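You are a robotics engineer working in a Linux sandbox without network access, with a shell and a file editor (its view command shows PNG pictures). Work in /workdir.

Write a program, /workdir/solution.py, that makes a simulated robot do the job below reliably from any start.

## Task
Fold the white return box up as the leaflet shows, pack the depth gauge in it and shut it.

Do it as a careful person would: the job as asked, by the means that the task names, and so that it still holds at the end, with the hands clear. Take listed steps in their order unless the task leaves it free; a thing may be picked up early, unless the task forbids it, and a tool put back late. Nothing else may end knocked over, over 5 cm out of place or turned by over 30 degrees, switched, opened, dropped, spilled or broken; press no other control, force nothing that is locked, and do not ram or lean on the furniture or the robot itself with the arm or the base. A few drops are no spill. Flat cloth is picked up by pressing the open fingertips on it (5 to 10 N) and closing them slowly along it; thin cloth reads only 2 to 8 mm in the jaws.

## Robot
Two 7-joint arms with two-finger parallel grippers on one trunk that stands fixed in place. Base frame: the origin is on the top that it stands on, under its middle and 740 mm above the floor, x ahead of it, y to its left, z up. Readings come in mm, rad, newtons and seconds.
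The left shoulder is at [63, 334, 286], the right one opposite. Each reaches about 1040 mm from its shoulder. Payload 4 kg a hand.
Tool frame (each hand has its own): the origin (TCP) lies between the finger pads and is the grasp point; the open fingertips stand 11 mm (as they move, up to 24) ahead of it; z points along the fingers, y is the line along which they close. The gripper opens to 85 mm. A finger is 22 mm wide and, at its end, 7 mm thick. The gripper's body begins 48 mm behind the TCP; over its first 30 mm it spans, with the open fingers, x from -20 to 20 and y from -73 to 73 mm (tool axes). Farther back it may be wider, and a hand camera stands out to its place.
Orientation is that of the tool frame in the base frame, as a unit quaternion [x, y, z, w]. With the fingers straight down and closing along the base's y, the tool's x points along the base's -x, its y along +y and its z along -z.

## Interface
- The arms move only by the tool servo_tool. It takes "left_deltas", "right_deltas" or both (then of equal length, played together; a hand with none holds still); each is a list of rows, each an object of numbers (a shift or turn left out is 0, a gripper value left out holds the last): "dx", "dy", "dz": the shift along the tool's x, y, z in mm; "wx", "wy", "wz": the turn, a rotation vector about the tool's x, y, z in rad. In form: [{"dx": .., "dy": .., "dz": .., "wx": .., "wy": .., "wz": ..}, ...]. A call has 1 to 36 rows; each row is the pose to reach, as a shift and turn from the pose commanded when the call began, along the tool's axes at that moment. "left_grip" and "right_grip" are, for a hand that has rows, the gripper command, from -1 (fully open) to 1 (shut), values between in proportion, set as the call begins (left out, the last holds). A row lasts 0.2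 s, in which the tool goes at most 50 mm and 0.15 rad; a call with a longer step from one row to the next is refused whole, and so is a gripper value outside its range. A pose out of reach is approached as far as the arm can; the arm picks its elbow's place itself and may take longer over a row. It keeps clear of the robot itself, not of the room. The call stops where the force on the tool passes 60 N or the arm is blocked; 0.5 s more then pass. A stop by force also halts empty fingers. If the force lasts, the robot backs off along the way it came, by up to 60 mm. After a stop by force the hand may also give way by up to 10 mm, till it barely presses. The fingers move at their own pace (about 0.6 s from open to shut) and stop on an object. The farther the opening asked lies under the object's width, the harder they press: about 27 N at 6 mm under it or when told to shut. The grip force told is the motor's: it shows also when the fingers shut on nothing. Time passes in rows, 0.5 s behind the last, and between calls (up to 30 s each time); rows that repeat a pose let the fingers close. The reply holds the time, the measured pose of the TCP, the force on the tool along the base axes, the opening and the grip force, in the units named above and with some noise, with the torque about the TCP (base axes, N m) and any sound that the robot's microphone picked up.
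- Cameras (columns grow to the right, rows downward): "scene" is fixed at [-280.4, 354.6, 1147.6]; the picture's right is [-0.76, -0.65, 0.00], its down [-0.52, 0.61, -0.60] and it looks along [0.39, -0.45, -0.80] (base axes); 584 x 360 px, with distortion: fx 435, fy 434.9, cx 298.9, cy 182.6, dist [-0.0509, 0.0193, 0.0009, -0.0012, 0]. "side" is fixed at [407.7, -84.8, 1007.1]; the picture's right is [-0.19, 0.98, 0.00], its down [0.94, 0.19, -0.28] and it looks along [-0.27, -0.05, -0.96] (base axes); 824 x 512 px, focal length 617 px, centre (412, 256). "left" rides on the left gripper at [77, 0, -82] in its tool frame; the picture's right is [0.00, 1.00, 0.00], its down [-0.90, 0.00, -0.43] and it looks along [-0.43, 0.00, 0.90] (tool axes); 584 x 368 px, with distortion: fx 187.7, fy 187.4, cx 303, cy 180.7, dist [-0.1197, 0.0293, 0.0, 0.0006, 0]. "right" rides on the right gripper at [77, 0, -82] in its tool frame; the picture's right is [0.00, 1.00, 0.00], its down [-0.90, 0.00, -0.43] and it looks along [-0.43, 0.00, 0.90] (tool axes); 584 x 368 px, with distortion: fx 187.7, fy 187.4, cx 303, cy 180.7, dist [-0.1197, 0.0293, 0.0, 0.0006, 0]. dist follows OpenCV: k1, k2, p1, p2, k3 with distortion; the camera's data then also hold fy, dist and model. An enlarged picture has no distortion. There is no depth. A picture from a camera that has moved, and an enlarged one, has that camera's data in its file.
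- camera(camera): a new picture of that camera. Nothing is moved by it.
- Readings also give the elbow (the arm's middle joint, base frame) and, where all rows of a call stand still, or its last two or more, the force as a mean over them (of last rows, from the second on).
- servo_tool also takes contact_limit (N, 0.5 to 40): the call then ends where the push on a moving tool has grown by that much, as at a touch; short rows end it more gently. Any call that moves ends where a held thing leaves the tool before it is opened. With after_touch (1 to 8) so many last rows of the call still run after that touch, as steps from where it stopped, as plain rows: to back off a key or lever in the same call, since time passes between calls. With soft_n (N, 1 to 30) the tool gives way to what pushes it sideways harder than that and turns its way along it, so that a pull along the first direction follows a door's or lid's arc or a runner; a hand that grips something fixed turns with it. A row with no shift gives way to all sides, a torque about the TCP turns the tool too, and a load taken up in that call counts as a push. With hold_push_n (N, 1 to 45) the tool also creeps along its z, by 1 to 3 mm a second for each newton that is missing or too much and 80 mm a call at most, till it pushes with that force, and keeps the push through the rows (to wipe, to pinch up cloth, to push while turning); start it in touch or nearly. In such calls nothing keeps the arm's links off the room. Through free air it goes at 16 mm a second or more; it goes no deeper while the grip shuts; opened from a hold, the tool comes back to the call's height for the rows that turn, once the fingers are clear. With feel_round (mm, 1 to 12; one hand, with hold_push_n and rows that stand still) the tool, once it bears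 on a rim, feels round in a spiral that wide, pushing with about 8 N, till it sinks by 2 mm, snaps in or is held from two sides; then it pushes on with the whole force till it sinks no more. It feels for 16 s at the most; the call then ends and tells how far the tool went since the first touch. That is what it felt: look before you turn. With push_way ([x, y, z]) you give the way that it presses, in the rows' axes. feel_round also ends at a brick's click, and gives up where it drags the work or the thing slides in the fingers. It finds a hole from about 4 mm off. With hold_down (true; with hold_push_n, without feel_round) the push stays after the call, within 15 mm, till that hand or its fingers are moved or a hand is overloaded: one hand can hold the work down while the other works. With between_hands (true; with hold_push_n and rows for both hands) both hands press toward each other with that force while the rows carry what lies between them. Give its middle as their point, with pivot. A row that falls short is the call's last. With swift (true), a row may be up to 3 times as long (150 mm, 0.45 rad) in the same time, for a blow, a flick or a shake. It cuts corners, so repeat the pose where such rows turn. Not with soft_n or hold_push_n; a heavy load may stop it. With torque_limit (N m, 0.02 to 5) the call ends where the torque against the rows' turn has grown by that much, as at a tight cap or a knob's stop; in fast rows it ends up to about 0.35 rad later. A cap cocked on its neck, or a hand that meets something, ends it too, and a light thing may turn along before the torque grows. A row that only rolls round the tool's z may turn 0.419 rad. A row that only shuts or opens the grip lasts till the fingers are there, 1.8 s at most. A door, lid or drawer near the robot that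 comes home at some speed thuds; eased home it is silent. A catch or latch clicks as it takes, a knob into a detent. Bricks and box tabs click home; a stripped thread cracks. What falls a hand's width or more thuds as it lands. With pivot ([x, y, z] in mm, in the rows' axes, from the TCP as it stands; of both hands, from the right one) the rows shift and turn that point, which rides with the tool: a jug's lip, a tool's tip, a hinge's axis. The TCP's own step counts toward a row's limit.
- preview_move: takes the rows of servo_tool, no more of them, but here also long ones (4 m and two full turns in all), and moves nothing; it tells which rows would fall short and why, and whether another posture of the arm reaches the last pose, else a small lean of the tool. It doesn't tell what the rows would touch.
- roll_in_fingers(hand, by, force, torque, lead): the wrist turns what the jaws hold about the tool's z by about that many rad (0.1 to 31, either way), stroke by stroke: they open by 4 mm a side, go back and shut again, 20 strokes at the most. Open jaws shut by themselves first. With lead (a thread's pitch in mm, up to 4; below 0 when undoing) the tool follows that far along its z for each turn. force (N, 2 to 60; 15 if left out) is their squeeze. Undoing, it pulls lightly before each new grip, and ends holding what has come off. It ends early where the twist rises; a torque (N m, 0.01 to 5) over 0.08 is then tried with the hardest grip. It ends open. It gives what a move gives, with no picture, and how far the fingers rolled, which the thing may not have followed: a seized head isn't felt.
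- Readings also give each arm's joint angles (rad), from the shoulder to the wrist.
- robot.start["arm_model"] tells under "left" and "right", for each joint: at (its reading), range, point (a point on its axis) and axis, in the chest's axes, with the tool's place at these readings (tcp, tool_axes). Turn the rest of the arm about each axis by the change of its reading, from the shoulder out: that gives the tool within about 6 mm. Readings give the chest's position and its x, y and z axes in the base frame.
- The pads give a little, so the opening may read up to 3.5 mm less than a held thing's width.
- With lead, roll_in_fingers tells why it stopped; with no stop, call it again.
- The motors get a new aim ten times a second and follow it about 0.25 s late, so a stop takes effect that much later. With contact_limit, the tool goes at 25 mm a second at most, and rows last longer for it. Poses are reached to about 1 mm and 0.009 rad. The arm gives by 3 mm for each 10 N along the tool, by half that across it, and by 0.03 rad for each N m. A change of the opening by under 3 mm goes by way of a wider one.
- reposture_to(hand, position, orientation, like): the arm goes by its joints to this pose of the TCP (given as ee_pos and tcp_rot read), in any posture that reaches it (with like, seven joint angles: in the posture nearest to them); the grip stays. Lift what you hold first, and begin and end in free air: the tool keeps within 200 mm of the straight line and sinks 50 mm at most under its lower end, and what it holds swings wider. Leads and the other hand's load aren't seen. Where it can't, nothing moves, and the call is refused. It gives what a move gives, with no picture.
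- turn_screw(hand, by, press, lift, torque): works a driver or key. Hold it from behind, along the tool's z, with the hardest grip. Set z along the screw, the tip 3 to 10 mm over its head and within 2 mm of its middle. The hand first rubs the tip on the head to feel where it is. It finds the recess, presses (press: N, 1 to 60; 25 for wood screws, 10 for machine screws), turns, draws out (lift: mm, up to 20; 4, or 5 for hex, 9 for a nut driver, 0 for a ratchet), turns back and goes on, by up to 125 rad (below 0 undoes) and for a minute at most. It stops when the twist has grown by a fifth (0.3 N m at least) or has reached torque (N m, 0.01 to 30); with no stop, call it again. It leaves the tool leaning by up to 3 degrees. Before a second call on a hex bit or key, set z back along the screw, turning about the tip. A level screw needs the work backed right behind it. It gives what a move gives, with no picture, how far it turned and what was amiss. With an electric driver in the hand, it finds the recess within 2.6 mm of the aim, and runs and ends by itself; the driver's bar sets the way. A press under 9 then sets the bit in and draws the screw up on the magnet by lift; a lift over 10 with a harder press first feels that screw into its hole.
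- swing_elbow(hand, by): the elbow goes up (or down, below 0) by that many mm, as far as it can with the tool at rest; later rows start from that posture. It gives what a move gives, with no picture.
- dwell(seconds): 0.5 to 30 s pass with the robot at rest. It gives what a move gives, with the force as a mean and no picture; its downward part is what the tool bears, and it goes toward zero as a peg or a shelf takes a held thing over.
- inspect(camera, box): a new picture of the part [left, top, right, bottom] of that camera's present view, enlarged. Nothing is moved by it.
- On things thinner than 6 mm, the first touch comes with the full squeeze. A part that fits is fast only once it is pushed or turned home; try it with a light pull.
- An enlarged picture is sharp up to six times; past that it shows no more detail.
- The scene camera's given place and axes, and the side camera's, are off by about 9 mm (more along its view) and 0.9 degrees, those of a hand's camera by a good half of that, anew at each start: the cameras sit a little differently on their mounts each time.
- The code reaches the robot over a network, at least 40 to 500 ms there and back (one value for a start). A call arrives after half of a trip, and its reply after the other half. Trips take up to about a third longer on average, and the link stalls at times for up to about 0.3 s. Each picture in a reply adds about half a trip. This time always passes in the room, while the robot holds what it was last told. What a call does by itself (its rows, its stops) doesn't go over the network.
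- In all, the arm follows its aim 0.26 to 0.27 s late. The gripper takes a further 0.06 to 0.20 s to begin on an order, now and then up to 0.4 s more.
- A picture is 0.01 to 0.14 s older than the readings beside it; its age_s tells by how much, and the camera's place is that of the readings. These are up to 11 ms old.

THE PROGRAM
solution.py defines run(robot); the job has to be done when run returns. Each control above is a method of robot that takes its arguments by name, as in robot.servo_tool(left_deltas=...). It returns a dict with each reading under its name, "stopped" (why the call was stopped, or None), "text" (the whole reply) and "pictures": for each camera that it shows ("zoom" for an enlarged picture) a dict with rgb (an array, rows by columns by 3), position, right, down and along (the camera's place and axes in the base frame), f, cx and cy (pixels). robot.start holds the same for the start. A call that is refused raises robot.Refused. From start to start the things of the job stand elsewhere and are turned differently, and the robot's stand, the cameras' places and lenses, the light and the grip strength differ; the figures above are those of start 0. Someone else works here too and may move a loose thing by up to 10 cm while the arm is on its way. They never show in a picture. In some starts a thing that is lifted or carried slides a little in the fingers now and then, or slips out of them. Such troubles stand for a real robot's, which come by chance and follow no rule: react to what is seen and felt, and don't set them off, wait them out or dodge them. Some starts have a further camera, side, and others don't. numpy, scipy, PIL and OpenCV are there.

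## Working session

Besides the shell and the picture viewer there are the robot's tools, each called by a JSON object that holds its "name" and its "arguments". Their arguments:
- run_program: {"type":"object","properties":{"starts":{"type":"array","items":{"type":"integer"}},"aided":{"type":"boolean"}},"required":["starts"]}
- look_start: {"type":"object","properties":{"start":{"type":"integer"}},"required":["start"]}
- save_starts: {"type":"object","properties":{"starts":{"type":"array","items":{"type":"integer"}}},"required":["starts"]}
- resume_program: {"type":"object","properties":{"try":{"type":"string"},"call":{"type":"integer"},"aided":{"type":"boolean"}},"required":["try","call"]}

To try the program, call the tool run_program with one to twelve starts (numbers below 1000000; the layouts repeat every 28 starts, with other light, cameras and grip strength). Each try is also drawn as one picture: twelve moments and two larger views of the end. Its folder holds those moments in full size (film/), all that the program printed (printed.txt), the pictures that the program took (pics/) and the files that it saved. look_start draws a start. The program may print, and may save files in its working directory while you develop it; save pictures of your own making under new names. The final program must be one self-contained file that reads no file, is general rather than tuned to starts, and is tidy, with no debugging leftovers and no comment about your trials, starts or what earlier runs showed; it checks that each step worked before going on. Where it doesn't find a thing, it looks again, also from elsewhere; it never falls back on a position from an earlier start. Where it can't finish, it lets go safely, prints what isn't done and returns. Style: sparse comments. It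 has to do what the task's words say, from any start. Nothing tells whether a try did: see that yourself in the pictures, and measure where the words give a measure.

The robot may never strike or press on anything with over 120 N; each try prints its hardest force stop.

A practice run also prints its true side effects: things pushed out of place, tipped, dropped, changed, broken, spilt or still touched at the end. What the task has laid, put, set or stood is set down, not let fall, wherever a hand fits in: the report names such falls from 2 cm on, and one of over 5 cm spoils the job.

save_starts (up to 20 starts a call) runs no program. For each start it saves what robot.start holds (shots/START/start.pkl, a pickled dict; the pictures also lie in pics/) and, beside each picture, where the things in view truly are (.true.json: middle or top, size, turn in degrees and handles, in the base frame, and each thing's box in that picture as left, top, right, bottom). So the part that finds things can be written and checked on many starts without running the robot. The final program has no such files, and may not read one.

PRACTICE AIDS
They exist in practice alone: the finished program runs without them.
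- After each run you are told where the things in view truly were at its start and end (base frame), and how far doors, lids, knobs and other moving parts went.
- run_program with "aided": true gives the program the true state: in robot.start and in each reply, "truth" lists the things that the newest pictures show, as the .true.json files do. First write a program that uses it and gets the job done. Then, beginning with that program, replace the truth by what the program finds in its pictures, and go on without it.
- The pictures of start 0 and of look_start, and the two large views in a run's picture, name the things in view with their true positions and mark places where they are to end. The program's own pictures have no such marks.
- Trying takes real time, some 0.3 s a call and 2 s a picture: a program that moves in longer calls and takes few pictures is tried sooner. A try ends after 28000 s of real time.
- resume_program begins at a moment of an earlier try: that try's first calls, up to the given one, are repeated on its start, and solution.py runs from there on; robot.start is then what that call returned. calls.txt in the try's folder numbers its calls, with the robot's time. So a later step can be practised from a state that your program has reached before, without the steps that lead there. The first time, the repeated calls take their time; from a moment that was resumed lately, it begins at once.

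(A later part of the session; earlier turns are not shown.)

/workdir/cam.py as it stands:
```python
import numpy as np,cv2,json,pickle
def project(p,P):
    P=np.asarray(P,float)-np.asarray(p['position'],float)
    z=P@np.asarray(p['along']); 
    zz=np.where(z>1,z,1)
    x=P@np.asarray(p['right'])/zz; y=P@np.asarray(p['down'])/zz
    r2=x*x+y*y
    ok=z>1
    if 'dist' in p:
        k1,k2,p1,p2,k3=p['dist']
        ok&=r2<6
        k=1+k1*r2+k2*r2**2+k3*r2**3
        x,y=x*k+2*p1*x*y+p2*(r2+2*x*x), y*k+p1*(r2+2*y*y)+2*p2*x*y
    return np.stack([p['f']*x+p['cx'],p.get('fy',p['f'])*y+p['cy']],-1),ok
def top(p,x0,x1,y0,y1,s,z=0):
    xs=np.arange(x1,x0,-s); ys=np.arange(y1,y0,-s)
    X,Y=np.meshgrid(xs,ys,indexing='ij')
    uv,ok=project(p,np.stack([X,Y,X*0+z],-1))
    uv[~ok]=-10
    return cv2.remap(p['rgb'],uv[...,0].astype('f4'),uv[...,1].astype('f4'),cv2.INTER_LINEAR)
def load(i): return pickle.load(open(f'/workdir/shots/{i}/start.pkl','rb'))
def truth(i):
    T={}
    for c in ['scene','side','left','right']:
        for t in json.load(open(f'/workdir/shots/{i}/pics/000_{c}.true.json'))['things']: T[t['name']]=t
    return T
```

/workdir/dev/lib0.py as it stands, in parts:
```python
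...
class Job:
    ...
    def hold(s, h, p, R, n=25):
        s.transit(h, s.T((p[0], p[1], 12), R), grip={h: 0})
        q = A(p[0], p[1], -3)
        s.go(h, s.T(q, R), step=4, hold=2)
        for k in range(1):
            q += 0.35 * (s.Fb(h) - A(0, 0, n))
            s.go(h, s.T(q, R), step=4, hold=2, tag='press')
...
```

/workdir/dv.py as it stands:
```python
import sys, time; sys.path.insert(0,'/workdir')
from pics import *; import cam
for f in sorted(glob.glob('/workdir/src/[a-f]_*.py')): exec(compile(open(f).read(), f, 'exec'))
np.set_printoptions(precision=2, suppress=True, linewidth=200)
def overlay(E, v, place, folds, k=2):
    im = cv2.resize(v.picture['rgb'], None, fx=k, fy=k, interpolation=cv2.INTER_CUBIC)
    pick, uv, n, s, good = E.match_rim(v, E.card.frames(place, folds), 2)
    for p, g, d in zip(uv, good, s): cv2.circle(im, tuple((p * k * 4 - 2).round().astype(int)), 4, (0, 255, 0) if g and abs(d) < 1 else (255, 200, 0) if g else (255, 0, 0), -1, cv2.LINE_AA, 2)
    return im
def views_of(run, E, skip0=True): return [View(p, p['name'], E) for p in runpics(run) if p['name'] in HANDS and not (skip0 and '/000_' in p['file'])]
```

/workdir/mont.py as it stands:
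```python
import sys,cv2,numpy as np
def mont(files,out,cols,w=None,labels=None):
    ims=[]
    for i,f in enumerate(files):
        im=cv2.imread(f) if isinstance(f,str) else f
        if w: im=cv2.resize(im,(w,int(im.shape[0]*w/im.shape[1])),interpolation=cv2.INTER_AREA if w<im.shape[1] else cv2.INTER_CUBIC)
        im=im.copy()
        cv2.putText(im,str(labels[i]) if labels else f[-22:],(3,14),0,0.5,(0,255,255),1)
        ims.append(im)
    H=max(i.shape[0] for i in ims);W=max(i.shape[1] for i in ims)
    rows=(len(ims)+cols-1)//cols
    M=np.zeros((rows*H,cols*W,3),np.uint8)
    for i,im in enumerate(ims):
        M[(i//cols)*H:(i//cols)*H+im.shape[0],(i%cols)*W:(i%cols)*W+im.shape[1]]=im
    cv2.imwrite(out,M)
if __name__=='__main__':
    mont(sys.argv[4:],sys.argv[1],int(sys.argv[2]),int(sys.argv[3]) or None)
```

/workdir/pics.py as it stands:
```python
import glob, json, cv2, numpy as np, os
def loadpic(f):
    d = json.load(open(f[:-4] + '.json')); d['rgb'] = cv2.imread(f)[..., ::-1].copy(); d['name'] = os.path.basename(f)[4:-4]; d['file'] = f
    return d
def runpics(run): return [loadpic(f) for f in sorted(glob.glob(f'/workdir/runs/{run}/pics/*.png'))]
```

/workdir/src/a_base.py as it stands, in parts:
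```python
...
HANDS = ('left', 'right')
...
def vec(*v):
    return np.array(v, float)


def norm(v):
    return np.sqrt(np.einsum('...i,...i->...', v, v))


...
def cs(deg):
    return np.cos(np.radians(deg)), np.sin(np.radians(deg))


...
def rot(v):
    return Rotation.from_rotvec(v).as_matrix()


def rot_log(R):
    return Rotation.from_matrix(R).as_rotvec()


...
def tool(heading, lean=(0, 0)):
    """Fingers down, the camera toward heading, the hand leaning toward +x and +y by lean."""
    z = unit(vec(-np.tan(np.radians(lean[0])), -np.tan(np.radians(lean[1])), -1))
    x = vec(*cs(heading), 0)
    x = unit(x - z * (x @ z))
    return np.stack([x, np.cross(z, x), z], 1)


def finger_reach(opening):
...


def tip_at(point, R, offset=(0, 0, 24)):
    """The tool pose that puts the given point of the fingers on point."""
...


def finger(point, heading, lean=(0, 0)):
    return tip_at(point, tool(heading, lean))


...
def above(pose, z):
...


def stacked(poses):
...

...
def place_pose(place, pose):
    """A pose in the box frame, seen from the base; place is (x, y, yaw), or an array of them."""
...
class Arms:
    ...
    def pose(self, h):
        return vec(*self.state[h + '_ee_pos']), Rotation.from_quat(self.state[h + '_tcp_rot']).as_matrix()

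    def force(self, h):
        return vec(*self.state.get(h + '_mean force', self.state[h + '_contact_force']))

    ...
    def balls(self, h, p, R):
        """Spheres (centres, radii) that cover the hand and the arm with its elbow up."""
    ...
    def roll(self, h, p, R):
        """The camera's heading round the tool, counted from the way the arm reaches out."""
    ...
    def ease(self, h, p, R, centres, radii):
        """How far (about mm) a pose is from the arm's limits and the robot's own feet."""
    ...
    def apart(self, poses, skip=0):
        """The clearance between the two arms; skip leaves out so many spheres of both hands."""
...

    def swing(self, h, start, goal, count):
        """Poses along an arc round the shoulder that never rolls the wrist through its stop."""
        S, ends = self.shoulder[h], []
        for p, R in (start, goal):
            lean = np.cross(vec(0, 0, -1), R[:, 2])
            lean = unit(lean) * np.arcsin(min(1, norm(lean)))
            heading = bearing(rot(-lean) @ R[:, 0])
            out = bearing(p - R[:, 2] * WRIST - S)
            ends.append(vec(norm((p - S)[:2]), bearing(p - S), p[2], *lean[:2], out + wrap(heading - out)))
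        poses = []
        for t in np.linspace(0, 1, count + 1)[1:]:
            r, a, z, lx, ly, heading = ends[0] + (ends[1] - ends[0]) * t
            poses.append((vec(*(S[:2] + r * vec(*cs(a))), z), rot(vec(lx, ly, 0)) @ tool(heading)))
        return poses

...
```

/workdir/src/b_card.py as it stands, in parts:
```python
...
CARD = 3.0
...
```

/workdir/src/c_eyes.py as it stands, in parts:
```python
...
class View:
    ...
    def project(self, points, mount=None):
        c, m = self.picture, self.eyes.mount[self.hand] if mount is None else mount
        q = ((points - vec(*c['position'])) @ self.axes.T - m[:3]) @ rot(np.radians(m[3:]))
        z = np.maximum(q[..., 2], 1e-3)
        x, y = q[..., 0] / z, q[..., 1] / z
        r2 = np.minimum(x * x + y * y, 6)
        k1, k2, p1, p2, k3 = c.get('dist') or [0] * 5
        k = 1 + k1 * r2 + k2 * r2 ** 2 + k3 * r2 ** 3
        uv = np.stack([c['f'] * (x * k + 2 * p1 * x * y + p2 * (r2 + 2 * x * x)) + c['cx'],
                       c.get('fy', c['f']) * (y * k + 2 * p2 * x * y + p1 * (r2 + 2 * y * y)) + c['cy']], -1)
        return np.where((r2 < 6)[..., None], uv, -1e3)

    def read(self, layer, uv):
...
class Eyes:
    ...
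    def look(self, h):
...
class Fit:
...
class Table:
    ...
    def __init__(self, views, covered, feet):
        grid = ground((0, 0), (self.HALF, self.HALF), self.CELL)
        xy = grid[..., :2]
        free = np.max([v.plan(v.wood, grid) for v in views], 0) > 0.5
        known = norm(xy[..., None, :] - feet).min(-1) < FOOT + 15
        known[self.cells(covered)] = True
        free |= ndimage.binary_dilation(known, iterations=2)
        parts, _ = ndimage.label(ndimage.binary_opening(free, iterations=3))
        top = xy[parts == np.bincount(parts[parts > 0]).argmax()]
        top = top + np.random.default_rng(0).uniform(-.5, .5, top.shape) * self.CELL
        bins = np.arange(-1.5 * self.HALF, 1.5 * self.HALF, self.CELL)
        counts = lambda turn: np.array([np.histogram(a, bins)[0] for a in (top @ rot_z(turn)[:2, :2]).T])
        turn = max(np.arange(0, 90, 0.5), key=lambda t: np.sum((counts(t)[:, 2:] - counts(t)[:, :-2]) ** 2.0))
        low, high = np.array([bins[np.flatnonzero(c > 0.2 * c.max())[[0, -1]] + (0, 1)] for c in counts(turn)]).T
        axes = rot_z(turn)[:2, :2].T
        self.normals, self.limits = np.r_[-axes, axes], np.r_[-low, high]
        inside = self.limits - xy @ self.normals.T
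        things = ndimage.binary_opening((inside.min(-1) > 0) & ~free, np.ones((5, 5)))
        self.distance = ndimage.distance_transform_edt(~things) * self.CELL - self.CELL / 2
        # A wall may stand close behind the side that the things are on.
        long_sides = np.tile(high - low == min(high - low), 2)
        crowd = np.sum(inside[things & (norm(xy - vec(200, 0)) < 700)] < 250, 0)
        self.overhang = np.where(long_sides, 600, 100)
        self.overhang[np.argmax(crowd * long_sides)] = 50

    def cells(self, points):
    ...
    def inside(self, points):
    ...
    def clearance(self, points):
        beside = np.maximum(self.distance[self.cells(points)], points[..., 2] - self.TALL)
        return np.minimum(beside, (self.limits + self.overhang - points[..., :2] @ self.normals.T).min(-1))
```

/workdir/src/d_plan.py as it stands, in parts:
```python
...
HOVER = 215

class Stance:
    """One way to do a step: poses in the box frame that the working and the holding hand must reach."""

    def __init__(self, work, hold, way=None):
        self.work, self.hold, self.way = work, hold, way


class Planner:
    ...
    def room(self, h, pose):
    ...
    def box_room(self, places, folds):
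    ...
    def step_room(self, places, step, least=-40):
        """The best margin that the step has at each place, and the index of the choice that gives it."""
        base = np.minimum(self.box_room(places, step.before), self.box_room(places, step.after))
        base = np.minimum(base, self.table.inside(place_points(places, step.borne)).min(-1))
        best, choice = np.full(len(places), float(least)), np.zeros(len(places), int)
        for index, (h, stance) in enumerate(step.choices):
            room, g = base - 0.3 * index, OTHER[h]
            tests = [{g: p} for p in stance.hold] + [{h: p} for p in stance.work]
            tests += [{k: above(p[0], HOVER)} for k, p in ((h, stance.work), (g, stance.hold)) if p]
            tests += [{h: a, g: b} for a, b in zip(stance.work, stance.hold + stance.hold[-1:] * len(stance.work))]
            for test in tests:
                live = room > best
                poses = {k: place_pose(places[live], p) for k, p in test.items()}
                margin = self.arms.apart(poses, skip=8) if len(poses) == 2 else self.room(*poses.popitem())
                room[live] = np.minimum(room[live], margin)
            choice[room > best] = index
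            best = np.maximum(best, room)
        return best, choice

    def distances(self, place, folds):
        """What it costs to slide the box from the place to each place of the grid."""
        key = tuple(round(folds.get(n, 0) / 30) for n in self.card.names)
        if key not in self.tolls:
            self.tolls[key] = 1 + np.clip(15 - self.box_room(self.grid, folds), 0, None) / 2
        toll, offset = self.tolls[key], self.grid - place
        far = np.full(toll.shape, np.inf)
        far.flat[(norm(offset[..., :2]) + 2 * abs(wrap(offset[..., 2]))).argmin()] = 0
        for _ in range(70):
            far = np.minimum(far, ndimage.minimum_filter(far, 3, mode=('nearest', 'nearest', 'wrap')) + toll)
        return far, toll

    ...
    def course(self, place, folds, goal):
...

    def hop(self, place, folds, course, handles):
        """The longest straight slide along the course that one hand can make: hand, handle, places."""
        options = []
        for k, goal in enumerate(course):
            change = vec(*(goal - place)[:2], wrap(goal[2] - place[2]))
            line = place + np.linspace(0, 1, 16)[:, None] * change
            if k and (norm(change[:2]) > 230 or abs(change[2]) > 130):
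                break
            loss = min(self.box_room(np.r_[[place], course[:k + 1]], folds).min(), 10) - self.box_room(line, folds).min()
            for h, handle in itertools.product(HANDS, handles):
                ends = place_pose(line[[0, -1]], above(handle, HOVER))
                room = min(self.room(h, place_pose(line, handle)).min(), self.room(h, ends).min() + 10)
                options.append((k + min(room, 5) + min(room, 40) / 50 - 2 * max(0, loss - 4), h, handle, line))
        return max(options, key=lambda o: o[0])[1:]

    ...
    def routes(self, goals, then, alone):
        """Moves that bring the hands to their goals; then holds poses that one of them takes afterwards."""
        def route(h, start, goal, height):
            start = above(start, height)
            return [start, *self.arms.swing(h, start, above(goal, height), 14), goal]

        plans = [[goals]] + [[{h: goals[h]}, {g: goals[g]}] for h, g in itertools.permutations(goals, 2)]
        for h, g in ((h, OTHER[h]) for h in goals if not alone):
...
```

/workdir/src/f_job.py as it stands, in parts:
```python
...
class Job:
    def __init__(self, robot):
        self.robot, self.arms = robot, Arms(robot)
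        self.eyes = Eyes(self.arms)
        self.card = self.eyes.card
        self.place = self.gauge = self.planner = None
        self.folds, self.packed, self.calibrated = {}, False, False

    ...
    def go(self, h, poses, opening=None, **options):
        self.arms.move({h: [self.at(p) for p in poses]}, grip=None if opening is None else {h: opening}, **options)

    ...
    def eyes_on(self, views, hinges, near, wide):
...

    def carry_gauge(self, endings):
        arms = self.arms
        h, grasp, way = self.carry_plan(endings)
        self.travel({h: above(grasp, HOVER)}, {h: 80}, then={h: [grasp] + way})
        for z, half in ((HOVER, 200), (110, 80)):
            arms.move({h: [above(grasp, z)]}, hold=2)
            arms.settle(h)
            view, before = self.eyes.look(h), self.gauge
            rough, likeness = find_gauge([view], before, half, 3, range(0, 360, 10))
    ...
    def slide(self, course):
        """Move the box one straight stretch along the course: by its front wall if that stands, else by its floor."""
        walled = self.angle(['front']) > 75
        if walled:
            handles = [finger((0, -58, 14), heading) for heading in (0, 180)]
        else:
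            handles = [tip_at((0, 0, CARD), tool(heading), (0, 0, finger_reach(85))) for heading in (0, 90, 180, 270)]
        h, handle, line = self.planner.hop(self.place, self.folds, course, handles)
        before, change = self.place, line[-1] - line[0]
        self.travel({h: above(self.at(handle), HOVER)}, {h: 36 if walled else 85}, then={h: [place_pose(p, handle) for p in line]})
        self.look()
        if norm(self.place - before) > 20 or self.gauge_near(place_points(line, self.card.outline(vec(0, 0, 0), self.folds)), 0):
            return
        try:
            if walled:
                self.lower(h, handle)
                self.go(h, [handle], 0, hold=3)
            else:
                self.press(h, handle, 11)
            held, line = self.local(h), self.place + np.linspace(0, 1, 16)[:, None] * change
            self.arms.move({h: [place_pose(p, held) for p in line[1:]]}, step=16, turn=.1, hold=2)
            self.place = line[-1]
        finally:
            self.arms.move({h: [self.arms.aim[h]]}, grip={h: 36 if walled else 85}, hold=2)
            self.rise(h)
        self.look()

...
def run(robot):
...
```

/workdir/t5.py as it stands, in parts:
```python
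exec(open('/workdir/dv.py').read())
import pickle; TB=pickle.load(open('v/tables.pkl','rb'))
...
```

```bash
cd /workdir; sed -i "s/c.get('dist') or \[0\] \* 5/c.get('dist', [0] * 5)/" src/c_eyes.py
cat > mock.py <<'EOF'
"""Kinematic mock: no physics; looks return what the step should have left. Catches Python errors and shows plans."""
exec(open('/workdir/dv.py').read())
import traceback
class R:
    class Refused(Exception): pass
    def __init__(s, n):
        s.start = cam.load(n); s.st = dict(s.start); s.t = 0; s.pics = [p for p in runpics(f'048_start{n}')]; s.calls = 0; s.k = 0
        s.hand = [p for p in s.pics if p['name'] in HANDS and '/000_' not in p['file']]
    def rep(s): s.calls += 1; return dict(s.st, stopped=None, text='', time=s.t)
    def servo_tool(s, **a):
        for h in HANDS:
            if h + '_deltas' in a:
                D = a[h + '_deltas']; assert 1 <= len(D) <= 36; prev = np.zeros(6)
                for d in D:
                    v = vec(*d.values()); assert norm(v[:3] - prev[:3]) <= 50 and norm(rot_log(rot(prev[3:]).T @ rot(v[3:]))) <= .15; prev = v
                Rm = Rotation.from_quat(s.st[h + '_tcp_rot']).as_matrix()
                s.st[h + '_ee_pos'] = vec(*s.st[h + '_ee_pos']) + Rm @ v[:3]; s.st[h + '_tcp_rot'] = Rotation.from_matrix(Rm @ rot(v[3:])).as_quat()
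                o = 42.5 * (1 - a[h + '_grip']); s.st[h + '_opening'] = 52 if abs(o - 42) < .1 else o
                x = Rm[:, 0]; s.st[h + '_mean force'] = vec(*x[:2] * 20, 8)
        s.t += .2 * len(D) + .7; return s.rep()
    def reposture_to(s, hand, position, orientation, like):
        s.st[hand + '_ee_pos'], s.st[hand + '_tcp_rot'] = position, orientation; return s.rep()
    def dwell(s, seconds): return s.rep()
    def camera(s, camera):
        p = [p for p in s.pics if p['name'] == 'scene'][0] if camera == 'scene' else s.hand[s.k % 4]; s.k += camera != 'scene'
        return dict(s.rep(), pictures={camera: p})
def fake_look(self, hinges=None, near=False):
    self.nlook = getattr(self, 'nlook', 0) + 2
    if self.nlook == 2: self.eyes_on([self.eyes.look(h) for h in HANDS], {('left side',): 88}, False, False); self.folds = {}
    for g, u in (hinges or {}).items(): self.folds.update({n: u / len(g) for n in g})
Job.look = fake_look
def wrapm(name, f):
    old = getattr(Job, name); setattr(Job, name, lambda self, *a, **k: f(old, self, *a, **k))
def _s(old, self):
    global find_gauge
    find_gauge = FG; old(self); find_gauge = lambda views, c, *a: (self.gauge.copy(), 1.0)
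FG = find_gauge
wrapm('survey', _s)
def _c(old, self): self.eyes.bare = lambda *a: 0; self.eyes.refine = lambda v, p, f, *a, **k: Fit(p, f, 1, 100, 0); old(self)
wrapm('calibrate', _c)
def _sl(old, self, c): old(self, c); OUT.append('>%s' % self.place.round().astype(int).tolist())
wrapm('slide', _sl)
def _g(old, self, e): old(self, e); OUT.append('G%s' % self.gauge.round().astype(int).tolist())
wrapm('carry_gauge', _g)
def _a(old, self, st):
    r = old(self, st); OUT.append('%d%s' % (14 - len(st), r[0][0])); return r
wrapm('arrange', _a)
_m = Arms.move
def mv(self, paths, **k):
    r = _m(self, paths, **k)
    P = getattr(JOB[0], 'planner', None)
    if P:
        for h, p in paths.items():
            m = P.room(h, stacked(p)).min()
            if m < -5: OUT.append('(%s room %d %s)' % (h[0], m, traceback.extract_stack()[-2].name))
        m = self.apart(self.aim, skip=8)
        if m < 0: OUT.append('(apart %d)' % m)
    return r
Arms.move = mv
JOB = [None]; _i = Job.__init__
def ini(self, r): _i(self, r); JOB[0] = self
Job.__init__ = ini
for n in map(int, sys.argv[1:]):
    OUT = []; r = R(n); t = time.time(); run(r)
    print(n, ' '.join(OUT).replace(', ', ','), '| sim %.0f calls %d pics %d cpu %.0f' % (r.t, r.calls, JOB[0].nlook, time.time() - t))
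EOF
export OMP_NUM_THREADS=1 OPENBLAS_NUM_THREADS=1; python3 mock.py 2 20 24 0 7 6 2>&1 | tail -20 & python3 mock.py 15 22 19 8 14 16 2>&1 | tail -20; wait
```

```text
The box is folded, packed and shut.
2 G[300,450,270] >[280,40,-10] 0l 1l 2l >[340,60,-10] 3r (apart -28) (apart -3) 4r 5r 6r 7r (apart -27) (apart -24) (apart -21) (apart -18) (apart -18) 8l (apart -1) (apart -5) 9l 10l 11l 12l G[339,55,350] 13l | sim 766 calls 286 pics 94 cpu 55
The box is folded, packed and shut.
20 >[380,140,230] 0l >[380,100,290] 1r 2r 3l 4l 5l 6l 7l 8r 9l 10l 11l 12l G[375,98,110] 13l | sim 694 calls 266 pics 92 cpu 55
The box is folded, packed and shut.
24 G[350,350,270] >[360,0,-10] 0l 1l 2l 3l 4r 5r 6r 7r (apart -28) (apart -31) (apart -31) (apart -30) (apart -30) 8l 9l 10l 11l 12l G[359,-5,350] 13l | sim 737 calls 279 pics 90 cpu 38
The box is folded, packed and shut.
0 G[-100,200,180] >[320,-40,180] 0l 1l 2l (apart -26) (apart 0) 3l 4l 5l 6l 7r 8l (apart -13) (apart -12) (apart -10) (apart -6) (apart -6) 9r 10r 11r 12l G[320,-35,180] >[240,-20,150] 13l (apart -4) (apart -6) | sim 750 calls 285 pics 94 cpu 40
The box is folded, packed and shut.
7 (r room -12 carry_gauge) (r room -12 carry_gauge) (r room -9 carry_gauge) G[400,-700,270] >[260,-300,-90] 0l (l room -18 rise) >[280,-320,-80] (l room -18 travel) (r room -11 go) (r room -19 go) (r room -22 go) (r room -21 go) (r room -19 slide) >[300,-400,-40] 1r 2r >[420,-340,90] 3r 4r 5r 6r (apart -21) >[480,-360,80] 7r 8l >[380,-280,70] 9l 10l 11l 12r G[385,-282,250] 13l | sim 787 calls 305 pics 110 cpu 64
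The box is folded, packed and shut.
6 G[500,-700,270] (r room -18 go) (r room -27 go) (r room -29 go) (r room -23 go) (r room -22 slide) >[300,-380,-90] 0l 1r >[400,-420,-100] 2r >[400,-480,-30] >[420,-380,80] 3r 4r 5r 6r (apart -7) >[480,-400,80] 7r 8l >[320,-240,180] 9r 10r 11r 12l (r room -35 carry_gauge) (r room -35 carry_gauge) G[320,-235,540] >[280,-200,170] 13r | sim 824 calls 312 pics 114 cpu 81
The box is folded, packed and shut.
15 G[-100,200,180] >[180,40,-180] >[180,140,-180] 0l 1r >[140,160,-60] >[180,80,-10] 2l >[140,100,-110] >[180,-60,-170] 3r >[160,-40,-200] 4r 5r 6r (apart -7) >[180,-20,-180] 7r 8l >[100,140,-150] (r room -24 travel) >[100,160,-150] (r room -20 slide) (r room -20 slide) (r room -20 rise) (apart -10) >[100,180,-150] 9l (r room -20 travel) (r room -20 travel) (apart -10) (r room -20 go) (apart -2) (r room -20 go) (r room -20 go) (r room -12 slide) >[120,160,-60] 10l 11r (l room -38 travel) 12r (r room -51 travel) (apart -59) (apart -59) (apart -39) (apart -58) (apart -58) (apart -62) (apart -3) G[116,158,120] (apart -3) (apart -15) (apart -15) >[200,140,-10] 13l (l room -33 travel) | sim 1015 calls 375 pics 138 cpu 93
The box is folded, packed and shut.
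22 G[-100,150,360] >[200,0,280] >[200,120,340] 0r 1l 2l >[200,-80,210] 3r 4l 5r (apart -6) (apart -6) (apart -5) (apart -4) (apart -4) 6r (apart -2) (apart -10) (apart -6) (apart -3) (apart 0) (apart -14) (apart -1) >[160,60,230] >[100,140,230] 7l (r room -6 travel) 8l 9l >[140,180,250] >[140,180,260] (r room -11 slide) >[140,180,290] 10l 11r (l room -22 travel) 12r (l room -33 travel) (apart -53) (r room -64 travel) G[135,178,290] >[220,120,350] 13l | sim 925 calls 343 pics 122 cpu 65
The box is folded, packed and shut.
19 G[250,300,270] >[320,-40,180] 0l 1l 2l (apart -26) (apart 0) 3l 4l 5l 6l 7r 8l (apart -13) (apart -12) (apart -10) (apart -6) (apart -6) 9r 10r 11r 12l G[320,-35,360] >[300,-60,190] 13r | sim 775 calls 288 pics 94 cpu 42
The box is folded, packed and shut.
8 G[300,-300,270] 0r >[260,300,20] (r room -9 rise) >[260,320,20] (r room -9 travel) (r room -5 go) (r room -28 rise) >[260,340,30] 1l (l room -15 travel) (r room -28 travel) (r room -23 travel) (r room -23 go) (r room -9 slide) (r room -9 slide) (r room -47 rise) >[260,360,40] (r room -47 travel) (l room -28 go) (l room -37 go) (l room -40 go) (l room -34 go) (l room -33 slide) (l room -8 slide) >[260,440,50] 2l G[400,-600,270] (l room -12 go) (l room -14 go) (l room -8 go) (l room -34 slide) (l room -34 slide) >[240,420,40] (l room -29 go) (l room -38 go) (l room -41 go) (l room -34 go) (l room -60 slide) (l room -60 slide) >[220,400,30] (r room -69 travel) (r room -69 go) (r room -33 go) (r room -33 go) (r room -37 go) (r room -26 slide) >[180,240,-40] >[140,100,-110] >[240,-40,-180] >[300,-260,-180] 3r (r room -6 go) 4l 5l 6l G[550,-550,270] >[220,-360,-130] (l room -21 travel) (l room -28 slide) (apart -4) (l room -28 slide) (apart -4) (l room -28 rise) (apart -17) >[200,-360,-120] (l room -28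 travel) (apart -17) (l room -28 go) (apart -13) (l room -28 go) (apart -4) (l room -28 go) (apart -4) (l room -33 slide) (apart -8) (l room -33 slide) (apart -8) (l room -33 rise) (apart -22) >[200,-340,-110] (l room -33 travel) (apart -22) (l room -33 go) (apart -16) (l room -33 go) (apart -8) (l room -33 go) (apart -8) (l room -42 slide) (apart -11) (l room -42 slide) (apart -11) (l room -42 rise) (apart -30) >[200,-340,-100] 7l (l room -42 travel) 8r 9r (l room -42 travel) (apart -30) (l room -42 go) (apart -27) (l room -42 go) (apart -16) (l room -42 go) (apart -16) (l room -35 slide) >[280,-280,-130] 10r 11r 12l (r room -23 carry_gauge) (r room -18 carry_gauge) (r room -17 carry_gauge) (r room -17 set_down) G[276,-277,50] >[280,-200,-190] 13r | sim 1109 calls 433 pics 158 cpu 110
The box is folded, packed and shut.
14 (r room -21 go) (r room -29 go) (r room -32 go) (r room -27 go) (r room -23 slide) >[340,-360,140] 0r 1l G[600,-700,90] >[380,-420,270] 2r >[380,-500,320] >[400,-380,450] 3r 4r (apart -12) (apart -16) 5r (l room -5 travel) (apart -1) 6r (apart -45) >[460,-380,450] 7r 8l >[280,-280,540] 9r (l room -5 travel) 10r >[280,-280,580] 11r 12l (r room -20 carry_gauge) (r room -25 carry_gauge) (r room -23 carry_gauge) (r room -16 carry_gauge) (r room -16 set_down) G[277,-276,-140] >[320,-300,480] (l room -6 travel) >[320,-300,440] 13l | sim 864 calls 327 pics 122 cpu 84
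The box is folded, packed and shut.
16 >[320,440,-70] 0l >[300,420,-60] (l room -5 slide) (l room -5 slide) >[280,400,40] 1l 2l (l room -9 go) (l room -12 go) (l room -5 go) (l room -8 slide) (l room -8 slide) >[260,460,-90] (l room -8 go) (l room -11 slide) (l room -11 slide) >[260,460,-130] 3l (r room -72 travel) G[-50,150,0] (l room -11 go) (l room -38 slide) (l room -38 slide) >[240,440,-140] (l room -20 go) (l room -29 go) (l room -31 go) (l room -38 go) (l room -48 slide) (l room -22 slide) >[280,280,-230] 4l 5l 6l >[260,300,-220] (l room -23 slide) (l room -23 slide) >[240,320,-210] (l room -13 go) (l room -23 go) (l room -23 go) (l room -26 slide) (l room -26 slide) >[240,340,-200] (l room -15 go) (l room -26 go) (l room -26 go) (l room -42 slide) (l room -42 slide) >[220,380,-180] (l room -31 go) (l room -42 go) (l room -42 go) (l room -47 slide) (l room -47 slide) >[200,420,-160] 7l (l room -35 go) (l room -47 go) (l room -47 go) (l room -43 slide) >[260,460,-140] 8r (l room -35 slide) (l room -35 slide) (l room -8 rise) >[240,440,-130] (l room -8 travel) (l room -24 go) (l room -35 go) (l room -35 go) (l room -45 slide) (l room -45 slide) >[240,440,-120] (l room -33 go) (l room -45 go) (l room -45 go) (l room -67 slide) (l room -67 slide) >[240,420,-110] (l room -54 go) (l room -67 go) (l room -67 go) (l room -85 slide) >[300,300,10] 9l 10l >[280,260,-40] 11l 12r G[277,256,-40] >[160,140,-50] >[140,120,-60] >[140,100,-70] (r room -7 slide) >[160,20,-110] >[200,-120,-170] 13r (l room -7 travel) | sim 1107 calls 426 pics 178 cpu 110
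```

```bash
cd /workdir; python3 - <<'EOF'
import cam,cv2,numpy as np,json
from mont import mont
ims=[]
for s in (6,8,16,20):
    T=cam.truth(s)['leaflet']; print(s,{k:v for k,v in T.items() if k!='box'})
    st=cam.load(s); p=st['pictures']['scene']; im=p['rgb'][...,::-1].copy()
    c=np.array(T['centre']); sz=np.array(T['size'])/2; a=np.radians(T['yaw']); R=np.array([[np.cos(a),-np.sin(a),0],[np.sin(a),np.cos(a),0],[0,0,1]])
    P=np.array([[i,j,k] for i in(-1,1) for j in(-1,1) for k in(-1,1)])*sz@R.T+c
    uv,_=cam.project(p,P); im=cv2.resize(im,None,fx=3,fy=3,interpolation=cv2.INTER_CUBIC); uv=(uv*3).astype(int)
    for i in range(8):
        for b in (1,2,4):
            if not i&b: cv2.line(im,tuple(uv[i]),tuple(uv[i|b]),(0,0,255),1)
    lo=np.clip(uv.min(0)-30,0,None); hi=uv.max(0)+30; ims.append(cv2.resize(im[lo[1]:hi[1],lo[0]:hi[0]],(380,340)))
mont(ims,'v/a.png',4,None,labels=[6,8,16,20])
EOF
```

```text
6 {'name': 'leaflet', 'centre': [589.0, -150.0, 133.0], 'size': [420.0, 193.0, 265.0], 'yaw': -39.0, 'tilt': 0, 'foot_top_z': [0.0, 265.0]}
8 {'name': 'leaflet', 'centre': [519.0, 96.0, 133.0], 'size': [420.0, 193.0, 265.0], 'yaw': -94.0, 'tilt': 0, 'foot_top_z': [0.0, 265.0]}
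16 {'name': 'leaflet', 'centre': [518.0, 186.0, 133.0], 'size': [420.0, 193.0, 265.0], 'yaw': -132.0, 'tilt': 0, 'foot_top_z': [0.0, 265.0]}
20 {'name': 'leaflet', 'centre': [299.0, 518.0, 133.0], 'size': [420.0, 193.0, 265.0], 'yaw': 27.0, 'tilt': 0, 'foot_top_z': [0.0, 265.0]}
```

View /workdir/v/a.png

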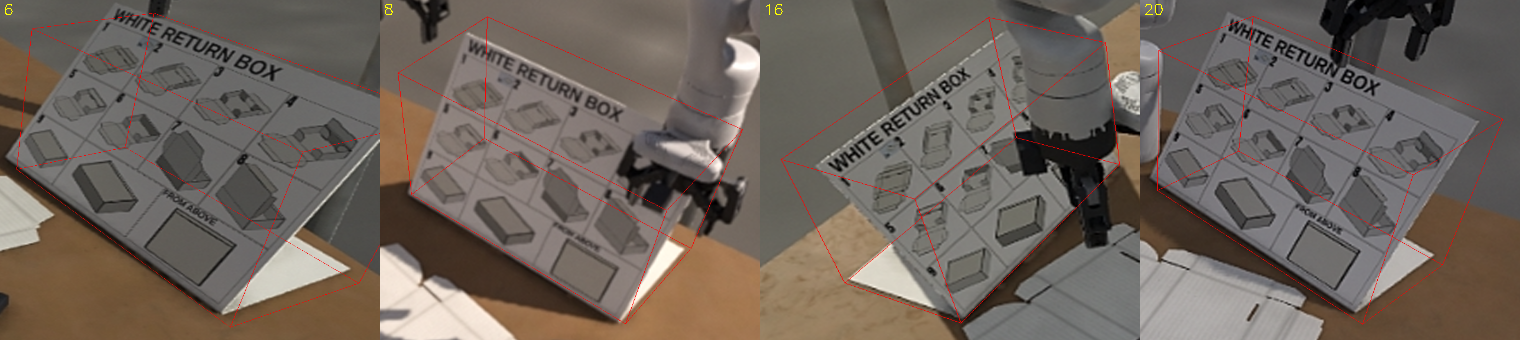

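```bash
cd /workdir; python3 - <<'EOF'
s=open('/workdir/src/c_eyes.py').read()
s=s.replace('''        self.distance = ndimage.distance_transform_edt(~things) * self.CELL - self.CELL / 2
''','''        distance, nearest = ndimage.distance_transform_edt(~things, return_indices=True)
        self.distance = (distance - 0.5) * self.CELL
''')
s=s.replace('''        self.overhang = np.where(long_sides, 600, 100)
        self.overhang[np.argmax(crowd * long_sides)] = 50
''','''        rear = np.argmax(crowd * long_sides)
        self.overhang = np.where(np.arange(4) == rear, 50, np.where(long_sides, 600, 100))
        # The leaflet leans back from its front edge.
        parts, count = ndimage.label(things)
        fronts = np.r_[0, ndimage.maximum(inside[..., rear], parts, np.arange(count) + 1)]
        self.depth = fronts[parts[tuple(nearest)]] - inside[..., rear] + 15
''')
s=s.replace('''        beside = np.maximum(self.distance[self.cells(points)], points[..., 2] - self.TALL)
''','''        cells, z = self.cells(points), points[..., 2]
        beside = np.maximum(self.distance[cells], np.maximum(z - self.TALL, 0.42 * z - 0.91 * self.depth[cells]))
''')
open('/workdir/src/c_eyes.py','w').write(s)

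s=open('/workdir/src/d_plan.py').read()
s=s.replace('''            tests += [{h: a, g: b} for a, b in zip(stance.work, stance.hold + stance.hold[-1:] * len(stance.work))]
''','''            tests += [{h: a, g: b} for a, b in zip(stance.work, stance.hold + stance.hold[-1:] * len(stance.work))]
            tests += [{h: above(stance.work[0], HOVER), g: above(b, z)} for b in stance.hold[:1] for z in (0, HOVER)]
''')
old=s[s.index("    def distances"):s.index("        far = np.full(toll.shape")]
new='''    def toll(self, folds):
        """How awkward it is to slide the box through each place of the grid."""
        key = tuple(folds.get(n, 0) > 30 for n in ('right front ear', 'front', 'top', 'flap', 'back'))
        if key not in self.tolls:
            room = self.box_room(self.grid, folds)
            places, reach = self.grid[room > -20], np.full(np.sum(room > -20), -60.)
            for h, handle in itertools.product(HANDS, handles(folds)):
                live = reach < 15
                ways = [self.room(h, place_pose(places[live], above(handle, z))) for z in (0, HOVER)]
                reach[live] = np.maximum(reach[live], np.minimum(*ways))
            room[room > -20] = np.minimum(room[room > -20], reach)
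            self.tolls[key] = 1 + np.clip(15 - room, 0, None) / 2 + 4 * np.clip(-room, 0, 20)
        return self.tolls[key]

    def distances(self, place, folds):
        """What it costs to slide the box from the place to each place of the grid."""
        toll, offset = self.toll(folds), self.grid - place
'''
s=s.replace(old,new)
s=s.replace("def hop(self, place, folds, course, handles):","def hop(self, place, folds, course):").replace("itertools.product(HANDS, handles):\n                ends","itertools.product(HANDS, handles(folds)):\n                ends")
s=s.replace("self.room(h, ends).min() + 10)","self.room(h, ends).min() + 5)").replace("k + min(room, 5) + min(room, 40) / 50","k + 2 * min(room, 5) + min(room, 40) / 50")
s=s.replace('''class Stance:''','''def walled(folds):
    return folds.get('front', 0) > 75


def handles(folds):
    """Where a hand takes the box to slide it: by the front wall once that stands, else by pressing on the floor."""
    if walled(folds):
        return [finger((x, -58, 14), heading) for x in (0, -35, 35) for heading in (0, 180)]
    return [tip_at((0, 0, CARD), tool(heading), (0, 0, finger_reach(85))) for heading in (0, 90, 180, 270)]


class Stance:''')
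s=s.replace("('right front ear', 'front', 'top', 'flap', 'back'))","('right side', 'left front ear', 'flap', 'back')) + (walled(folds),)")
s=s.replace('''        def route(h, start, goal, height):
            start = above(start, height)
            return [start, *self.arms.swing(h, start, above(goal, height), 14), goal]
''','''        def route(h, start, goal, height):
            start = above(start, height)
            arcs = [[start, *self.arms.swing(h, start, above(goal, height), 14, bulge), goal] for bulge in (0, 60, -60, 120)]
            return max(arcs, key=lambda arc: min(self.room(h, stacked(arc[2:-2])).min(), 10))
''')
open('/workdir/src/d_plan.py','w').write(s)

s=open('/workdir/src/a_base.py').read()
s=s.replace("def swing(self, h, start, goal, count):","def swing(self, h, start, goal, count, bulge=0):")
s=s.replace("S[:2] + r * vec(*cs(a))), z), rot","S[:2] + (r + bulge * np.sin(np.pi * t)) * vec(*cs(a))), z), rot")
open('/workdir/src/a_base.py','w').write(s)

s=open('/workdir/src/f_job.py').read()
old=s[s.index("        walled = self.angle"):s.index("        before, change")]
s=s.replace(old,'''        h, handle, line = self.planner.hop(self.place, self.folds, course)
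        opening = 36 if walled(self.folds) else 85
''').replace("{h: 36 if walled else 85}","{h: opening}").replace("            if walled:","            if walled(self.folds):")
s=s.replace('"""Move the box one straight stretch along the course: by its front wall if that stands, else by its floor."""','"""Move the box one straight stretch along the course."""')
open('/workdir/src/f_job.py','w').write(s)

s=open('/workdir/mock.py').read()
s=s.replace("""            if m < -5: OUT.append('(%s room %d %s)' % (h[0], m, traceback.extract_stack()[-2].name))""","""            if m < -8:
                q = p[int(P.room(h, stacked(p)).argmin())]; c, rr = self.balls(h, *q); sp = norm(c[8] - self.shoulder[h])
                why = 'tbl' if self.ease(h, *q, c, rr) > m + .1 else 'near' if abs(sp - 245 - m) < .1 else 'far' if abs(715 - sp - m) < .1 else 'roll' if abs(1.5 * (172 - abs(self.roll(h, *q))) - m) < .1 else 'foot/bend'
                w = '(%s %s %d %s)' % (h[0], why, m // 10 * 10, traceback.extract_stack()[-2].name)
                if w not in OUT[-4:]: OUT.append(w)""")
s=s.replace("if m < 0: OUT.append('(apart %d)' % m)","w = '(apart %d)' % (m // 10 * 10)\n        if m < -5 and w not in OUT[-4:]: OUT.append(w)")
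open('/workdir/mock.py','w').write(s)
EOF
export OMP_NUM_THREADS=1 OPENBLAS_NUM_THREADS=1; python3 mock.py 2 20 24 0 7 6 2>&1 | grep -v "^The box is" | tail -20 & python3 mock.py 15 22 19 8 14 16 2>&1 | grep -v "^The box is" | tail -20; wait
```

```text
2 G[250,550,270] >[220,-20,20] >[380,140,20] 0r 1l 2l 3r (apart -40) 4r 5r 6r 7r 8l >[380,120,10] 9l 10l 11l 12l G[381,115,370] 13l | sim 731 calls 285 pics 98 cpu 61
20 >[340,160,60] >[340,40,0] 0l 1l 2l 3l 4r 5r 6r 7r 8l 9l 10l 11l 12l G[340,35,180] >[340,60,-10] 13l | sim 759 calls 281 pics 96 cpu 63
24 G[300,450,270] >[360,0,20] 0l 1l 2l 3r 4r 5r 6r 7r 8l >[380,60,-10] 9l 10l 11l 12l G[379,55,350] 13l | sim 746 calls 282 pics 94 cpu 61
0 G[-100,200,180] >[320,-40,180] 0l 1l 2l (apart -30) 3l 4l 5l 6l 7r 8l 9r 10r 11r 12l G[320,-35,180] >[300,-60,190] 13r | sim 751 calls 284 pics 94 cpu 61
7 (r near -20 carry_gauge) (r near -10 carry_gauge) G[450,-700,270] >[280,-280,-100] 0l >[300,-280,-100] >[400,-380,-100] 1r 2r >[440,-400,20] >[440,-360,60] 3r 4r 5r 6r >[460,-400,80] 7r 8l >[280,-260,210] >[280,-260,230] 9r 10r 11r 12l (r tbl -10 carry_gauge) (r near -20 carry_gauge) (r near -20 set_down) G[276,-257,50] >[360,-420,130] 13r | sim 879 calls 333 pics 122 cpu 121
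6 G[550,-700,270] (r near -20 go) (r near -30 go) (r near -30 slide) >[320,-360,-90] 0l 1r >[400,-400,-100] 2r >[320,-300,-150] >[300,-280,-160] >[280,-280,-190] 3r 4l 5l 6l >[160,-100,-160] >[160,120,-150] 7r 8r 9l (r foot/bend -10 travel) >[240,-60,-160] >[240,-180,-140] 10r 11r 12l (r tbl -30 carry_gauge) (r tbl -40 carry_gauge) (r tbl -20 carry_gauge) (r roll -20 carry_gauge) (r roll -20 set_down) (r roll -20 rise) G[237,-176,40] (r roll -20 travel) >[240,-120,-170] 13r | sim 896 calls 341 pics 126 cpu 114
15 G[-100,200,180] >[180,40,-180] >[180,140,-180] 0l 1r >[140,160,-60] >[160,120,-40] 2l >[160,60,-170] >[160,60,-190] 3l >[140,100,-120] 4r 5r 6r >[180,0,-180] 7r 8l >[140,160,-160] 9l >[120,160,-60] 10l 11r (l foot/bend -20 travel) 12r (apart -60) (apart -40) (apart -70) G[116,158,120] (apart -20) >[200,140,-10] 13l (l foot/bend -10 travel) | sim 956 calls 359 pics 130 cpu 90
22 G[-100,250,360] >[200,0,280] >[200,100,340] 0r 1l 2l >[200,-80,210] >[220,-80,180] 3r 4l 5l >[220,-140,190] 6l >[160,60,230] >[100,140,230] 7l 8r 9l >[140,180,290] 10l 11r 12r (apart -50) (r foot/bend -50 travel) G[135,178,290] >[220,120,350] 13l | sim 897 calls 342 pics 122 cpu 92
19 G[0,200,180] (apart -10) >[320,40,180] 0l 1l 2l (apart -20) 3l 4l 5l 6l 7l 8l 9r 10r 11r 12l G[320,45,180] >[280,20,140] 13l (r foot/bend -40 travel) (r foot/bend -20 rise) | sim 759 calls 288 pics 94 cpu 63
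8 G[300,-300,270] 0r 1l 2l (l far -30 travel) (l tbl -50 carry_gauge) G[300,500,270] >[280,-120,40] >[420,-280,60] >[440,-320,60] 3r 4r 5r 6r >[260,-400,-20] 7l 8r 9l >[360,-320,-70] >[340,-200,-190] 10r 11r 12l (l tbl -40 carry_gauge) G[341,-195,350] 13r | sim 854 calls 326 pics 112 cpu 99
14 G[600,-700,90] (r near -30 go) (r near -40 go) (r near -30 slide) >[320,-340,140] 0r 1l >[400,-420,260] 2r >[380,-400,150] 3r >[300,-440,20] >[300,-440,-20] 4r 5r 6r 7l 8r >[360,-460,-60] >[360,-360,-110] >[320,-320,-130] >[260,-280,-130] 9r 10r 11r 12l (r tbl -20 carry_gauge) (r tbl -40 carry_gauge) (r near -30 carry_gauge) (r near -40 carry_gauge) (r near -40 set_down) G[256,-277,50] >[340,-300,-260] >[340,-300,-280] 13l | sim 898 calls 342 pics 130 cpu 114
16 >[320,380,40] >[300,380,50] 0r 1l 2l >[280,480,180] >[280,480,230] 3l >[320,500,200] >[340,400,150] >[360,360,130] 4l 5l 6l >[260,480,210] 7l 8r >[340,520,260] >[340,400,320] >[300,360,340] >[260,280,320] 9l 10l 11l 12r G[257,276,-40] >[340,340,400] >[340,320,470] 13r (r far -20 rise) | sim 902 calls 347 pics 140 cpu 113
```

```bash
cd /workdir; cat > mk.sh <<'EOF'
cd /workdir; cat src/[a-f]_*.py src/z_debug.py > solution.py; echo "CHEAT = ${1:-False}" >> solution.py; python3 -c "import solution"; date
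EOF
bash mk.sh True
```

```text
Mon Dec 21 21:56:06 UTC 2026
```

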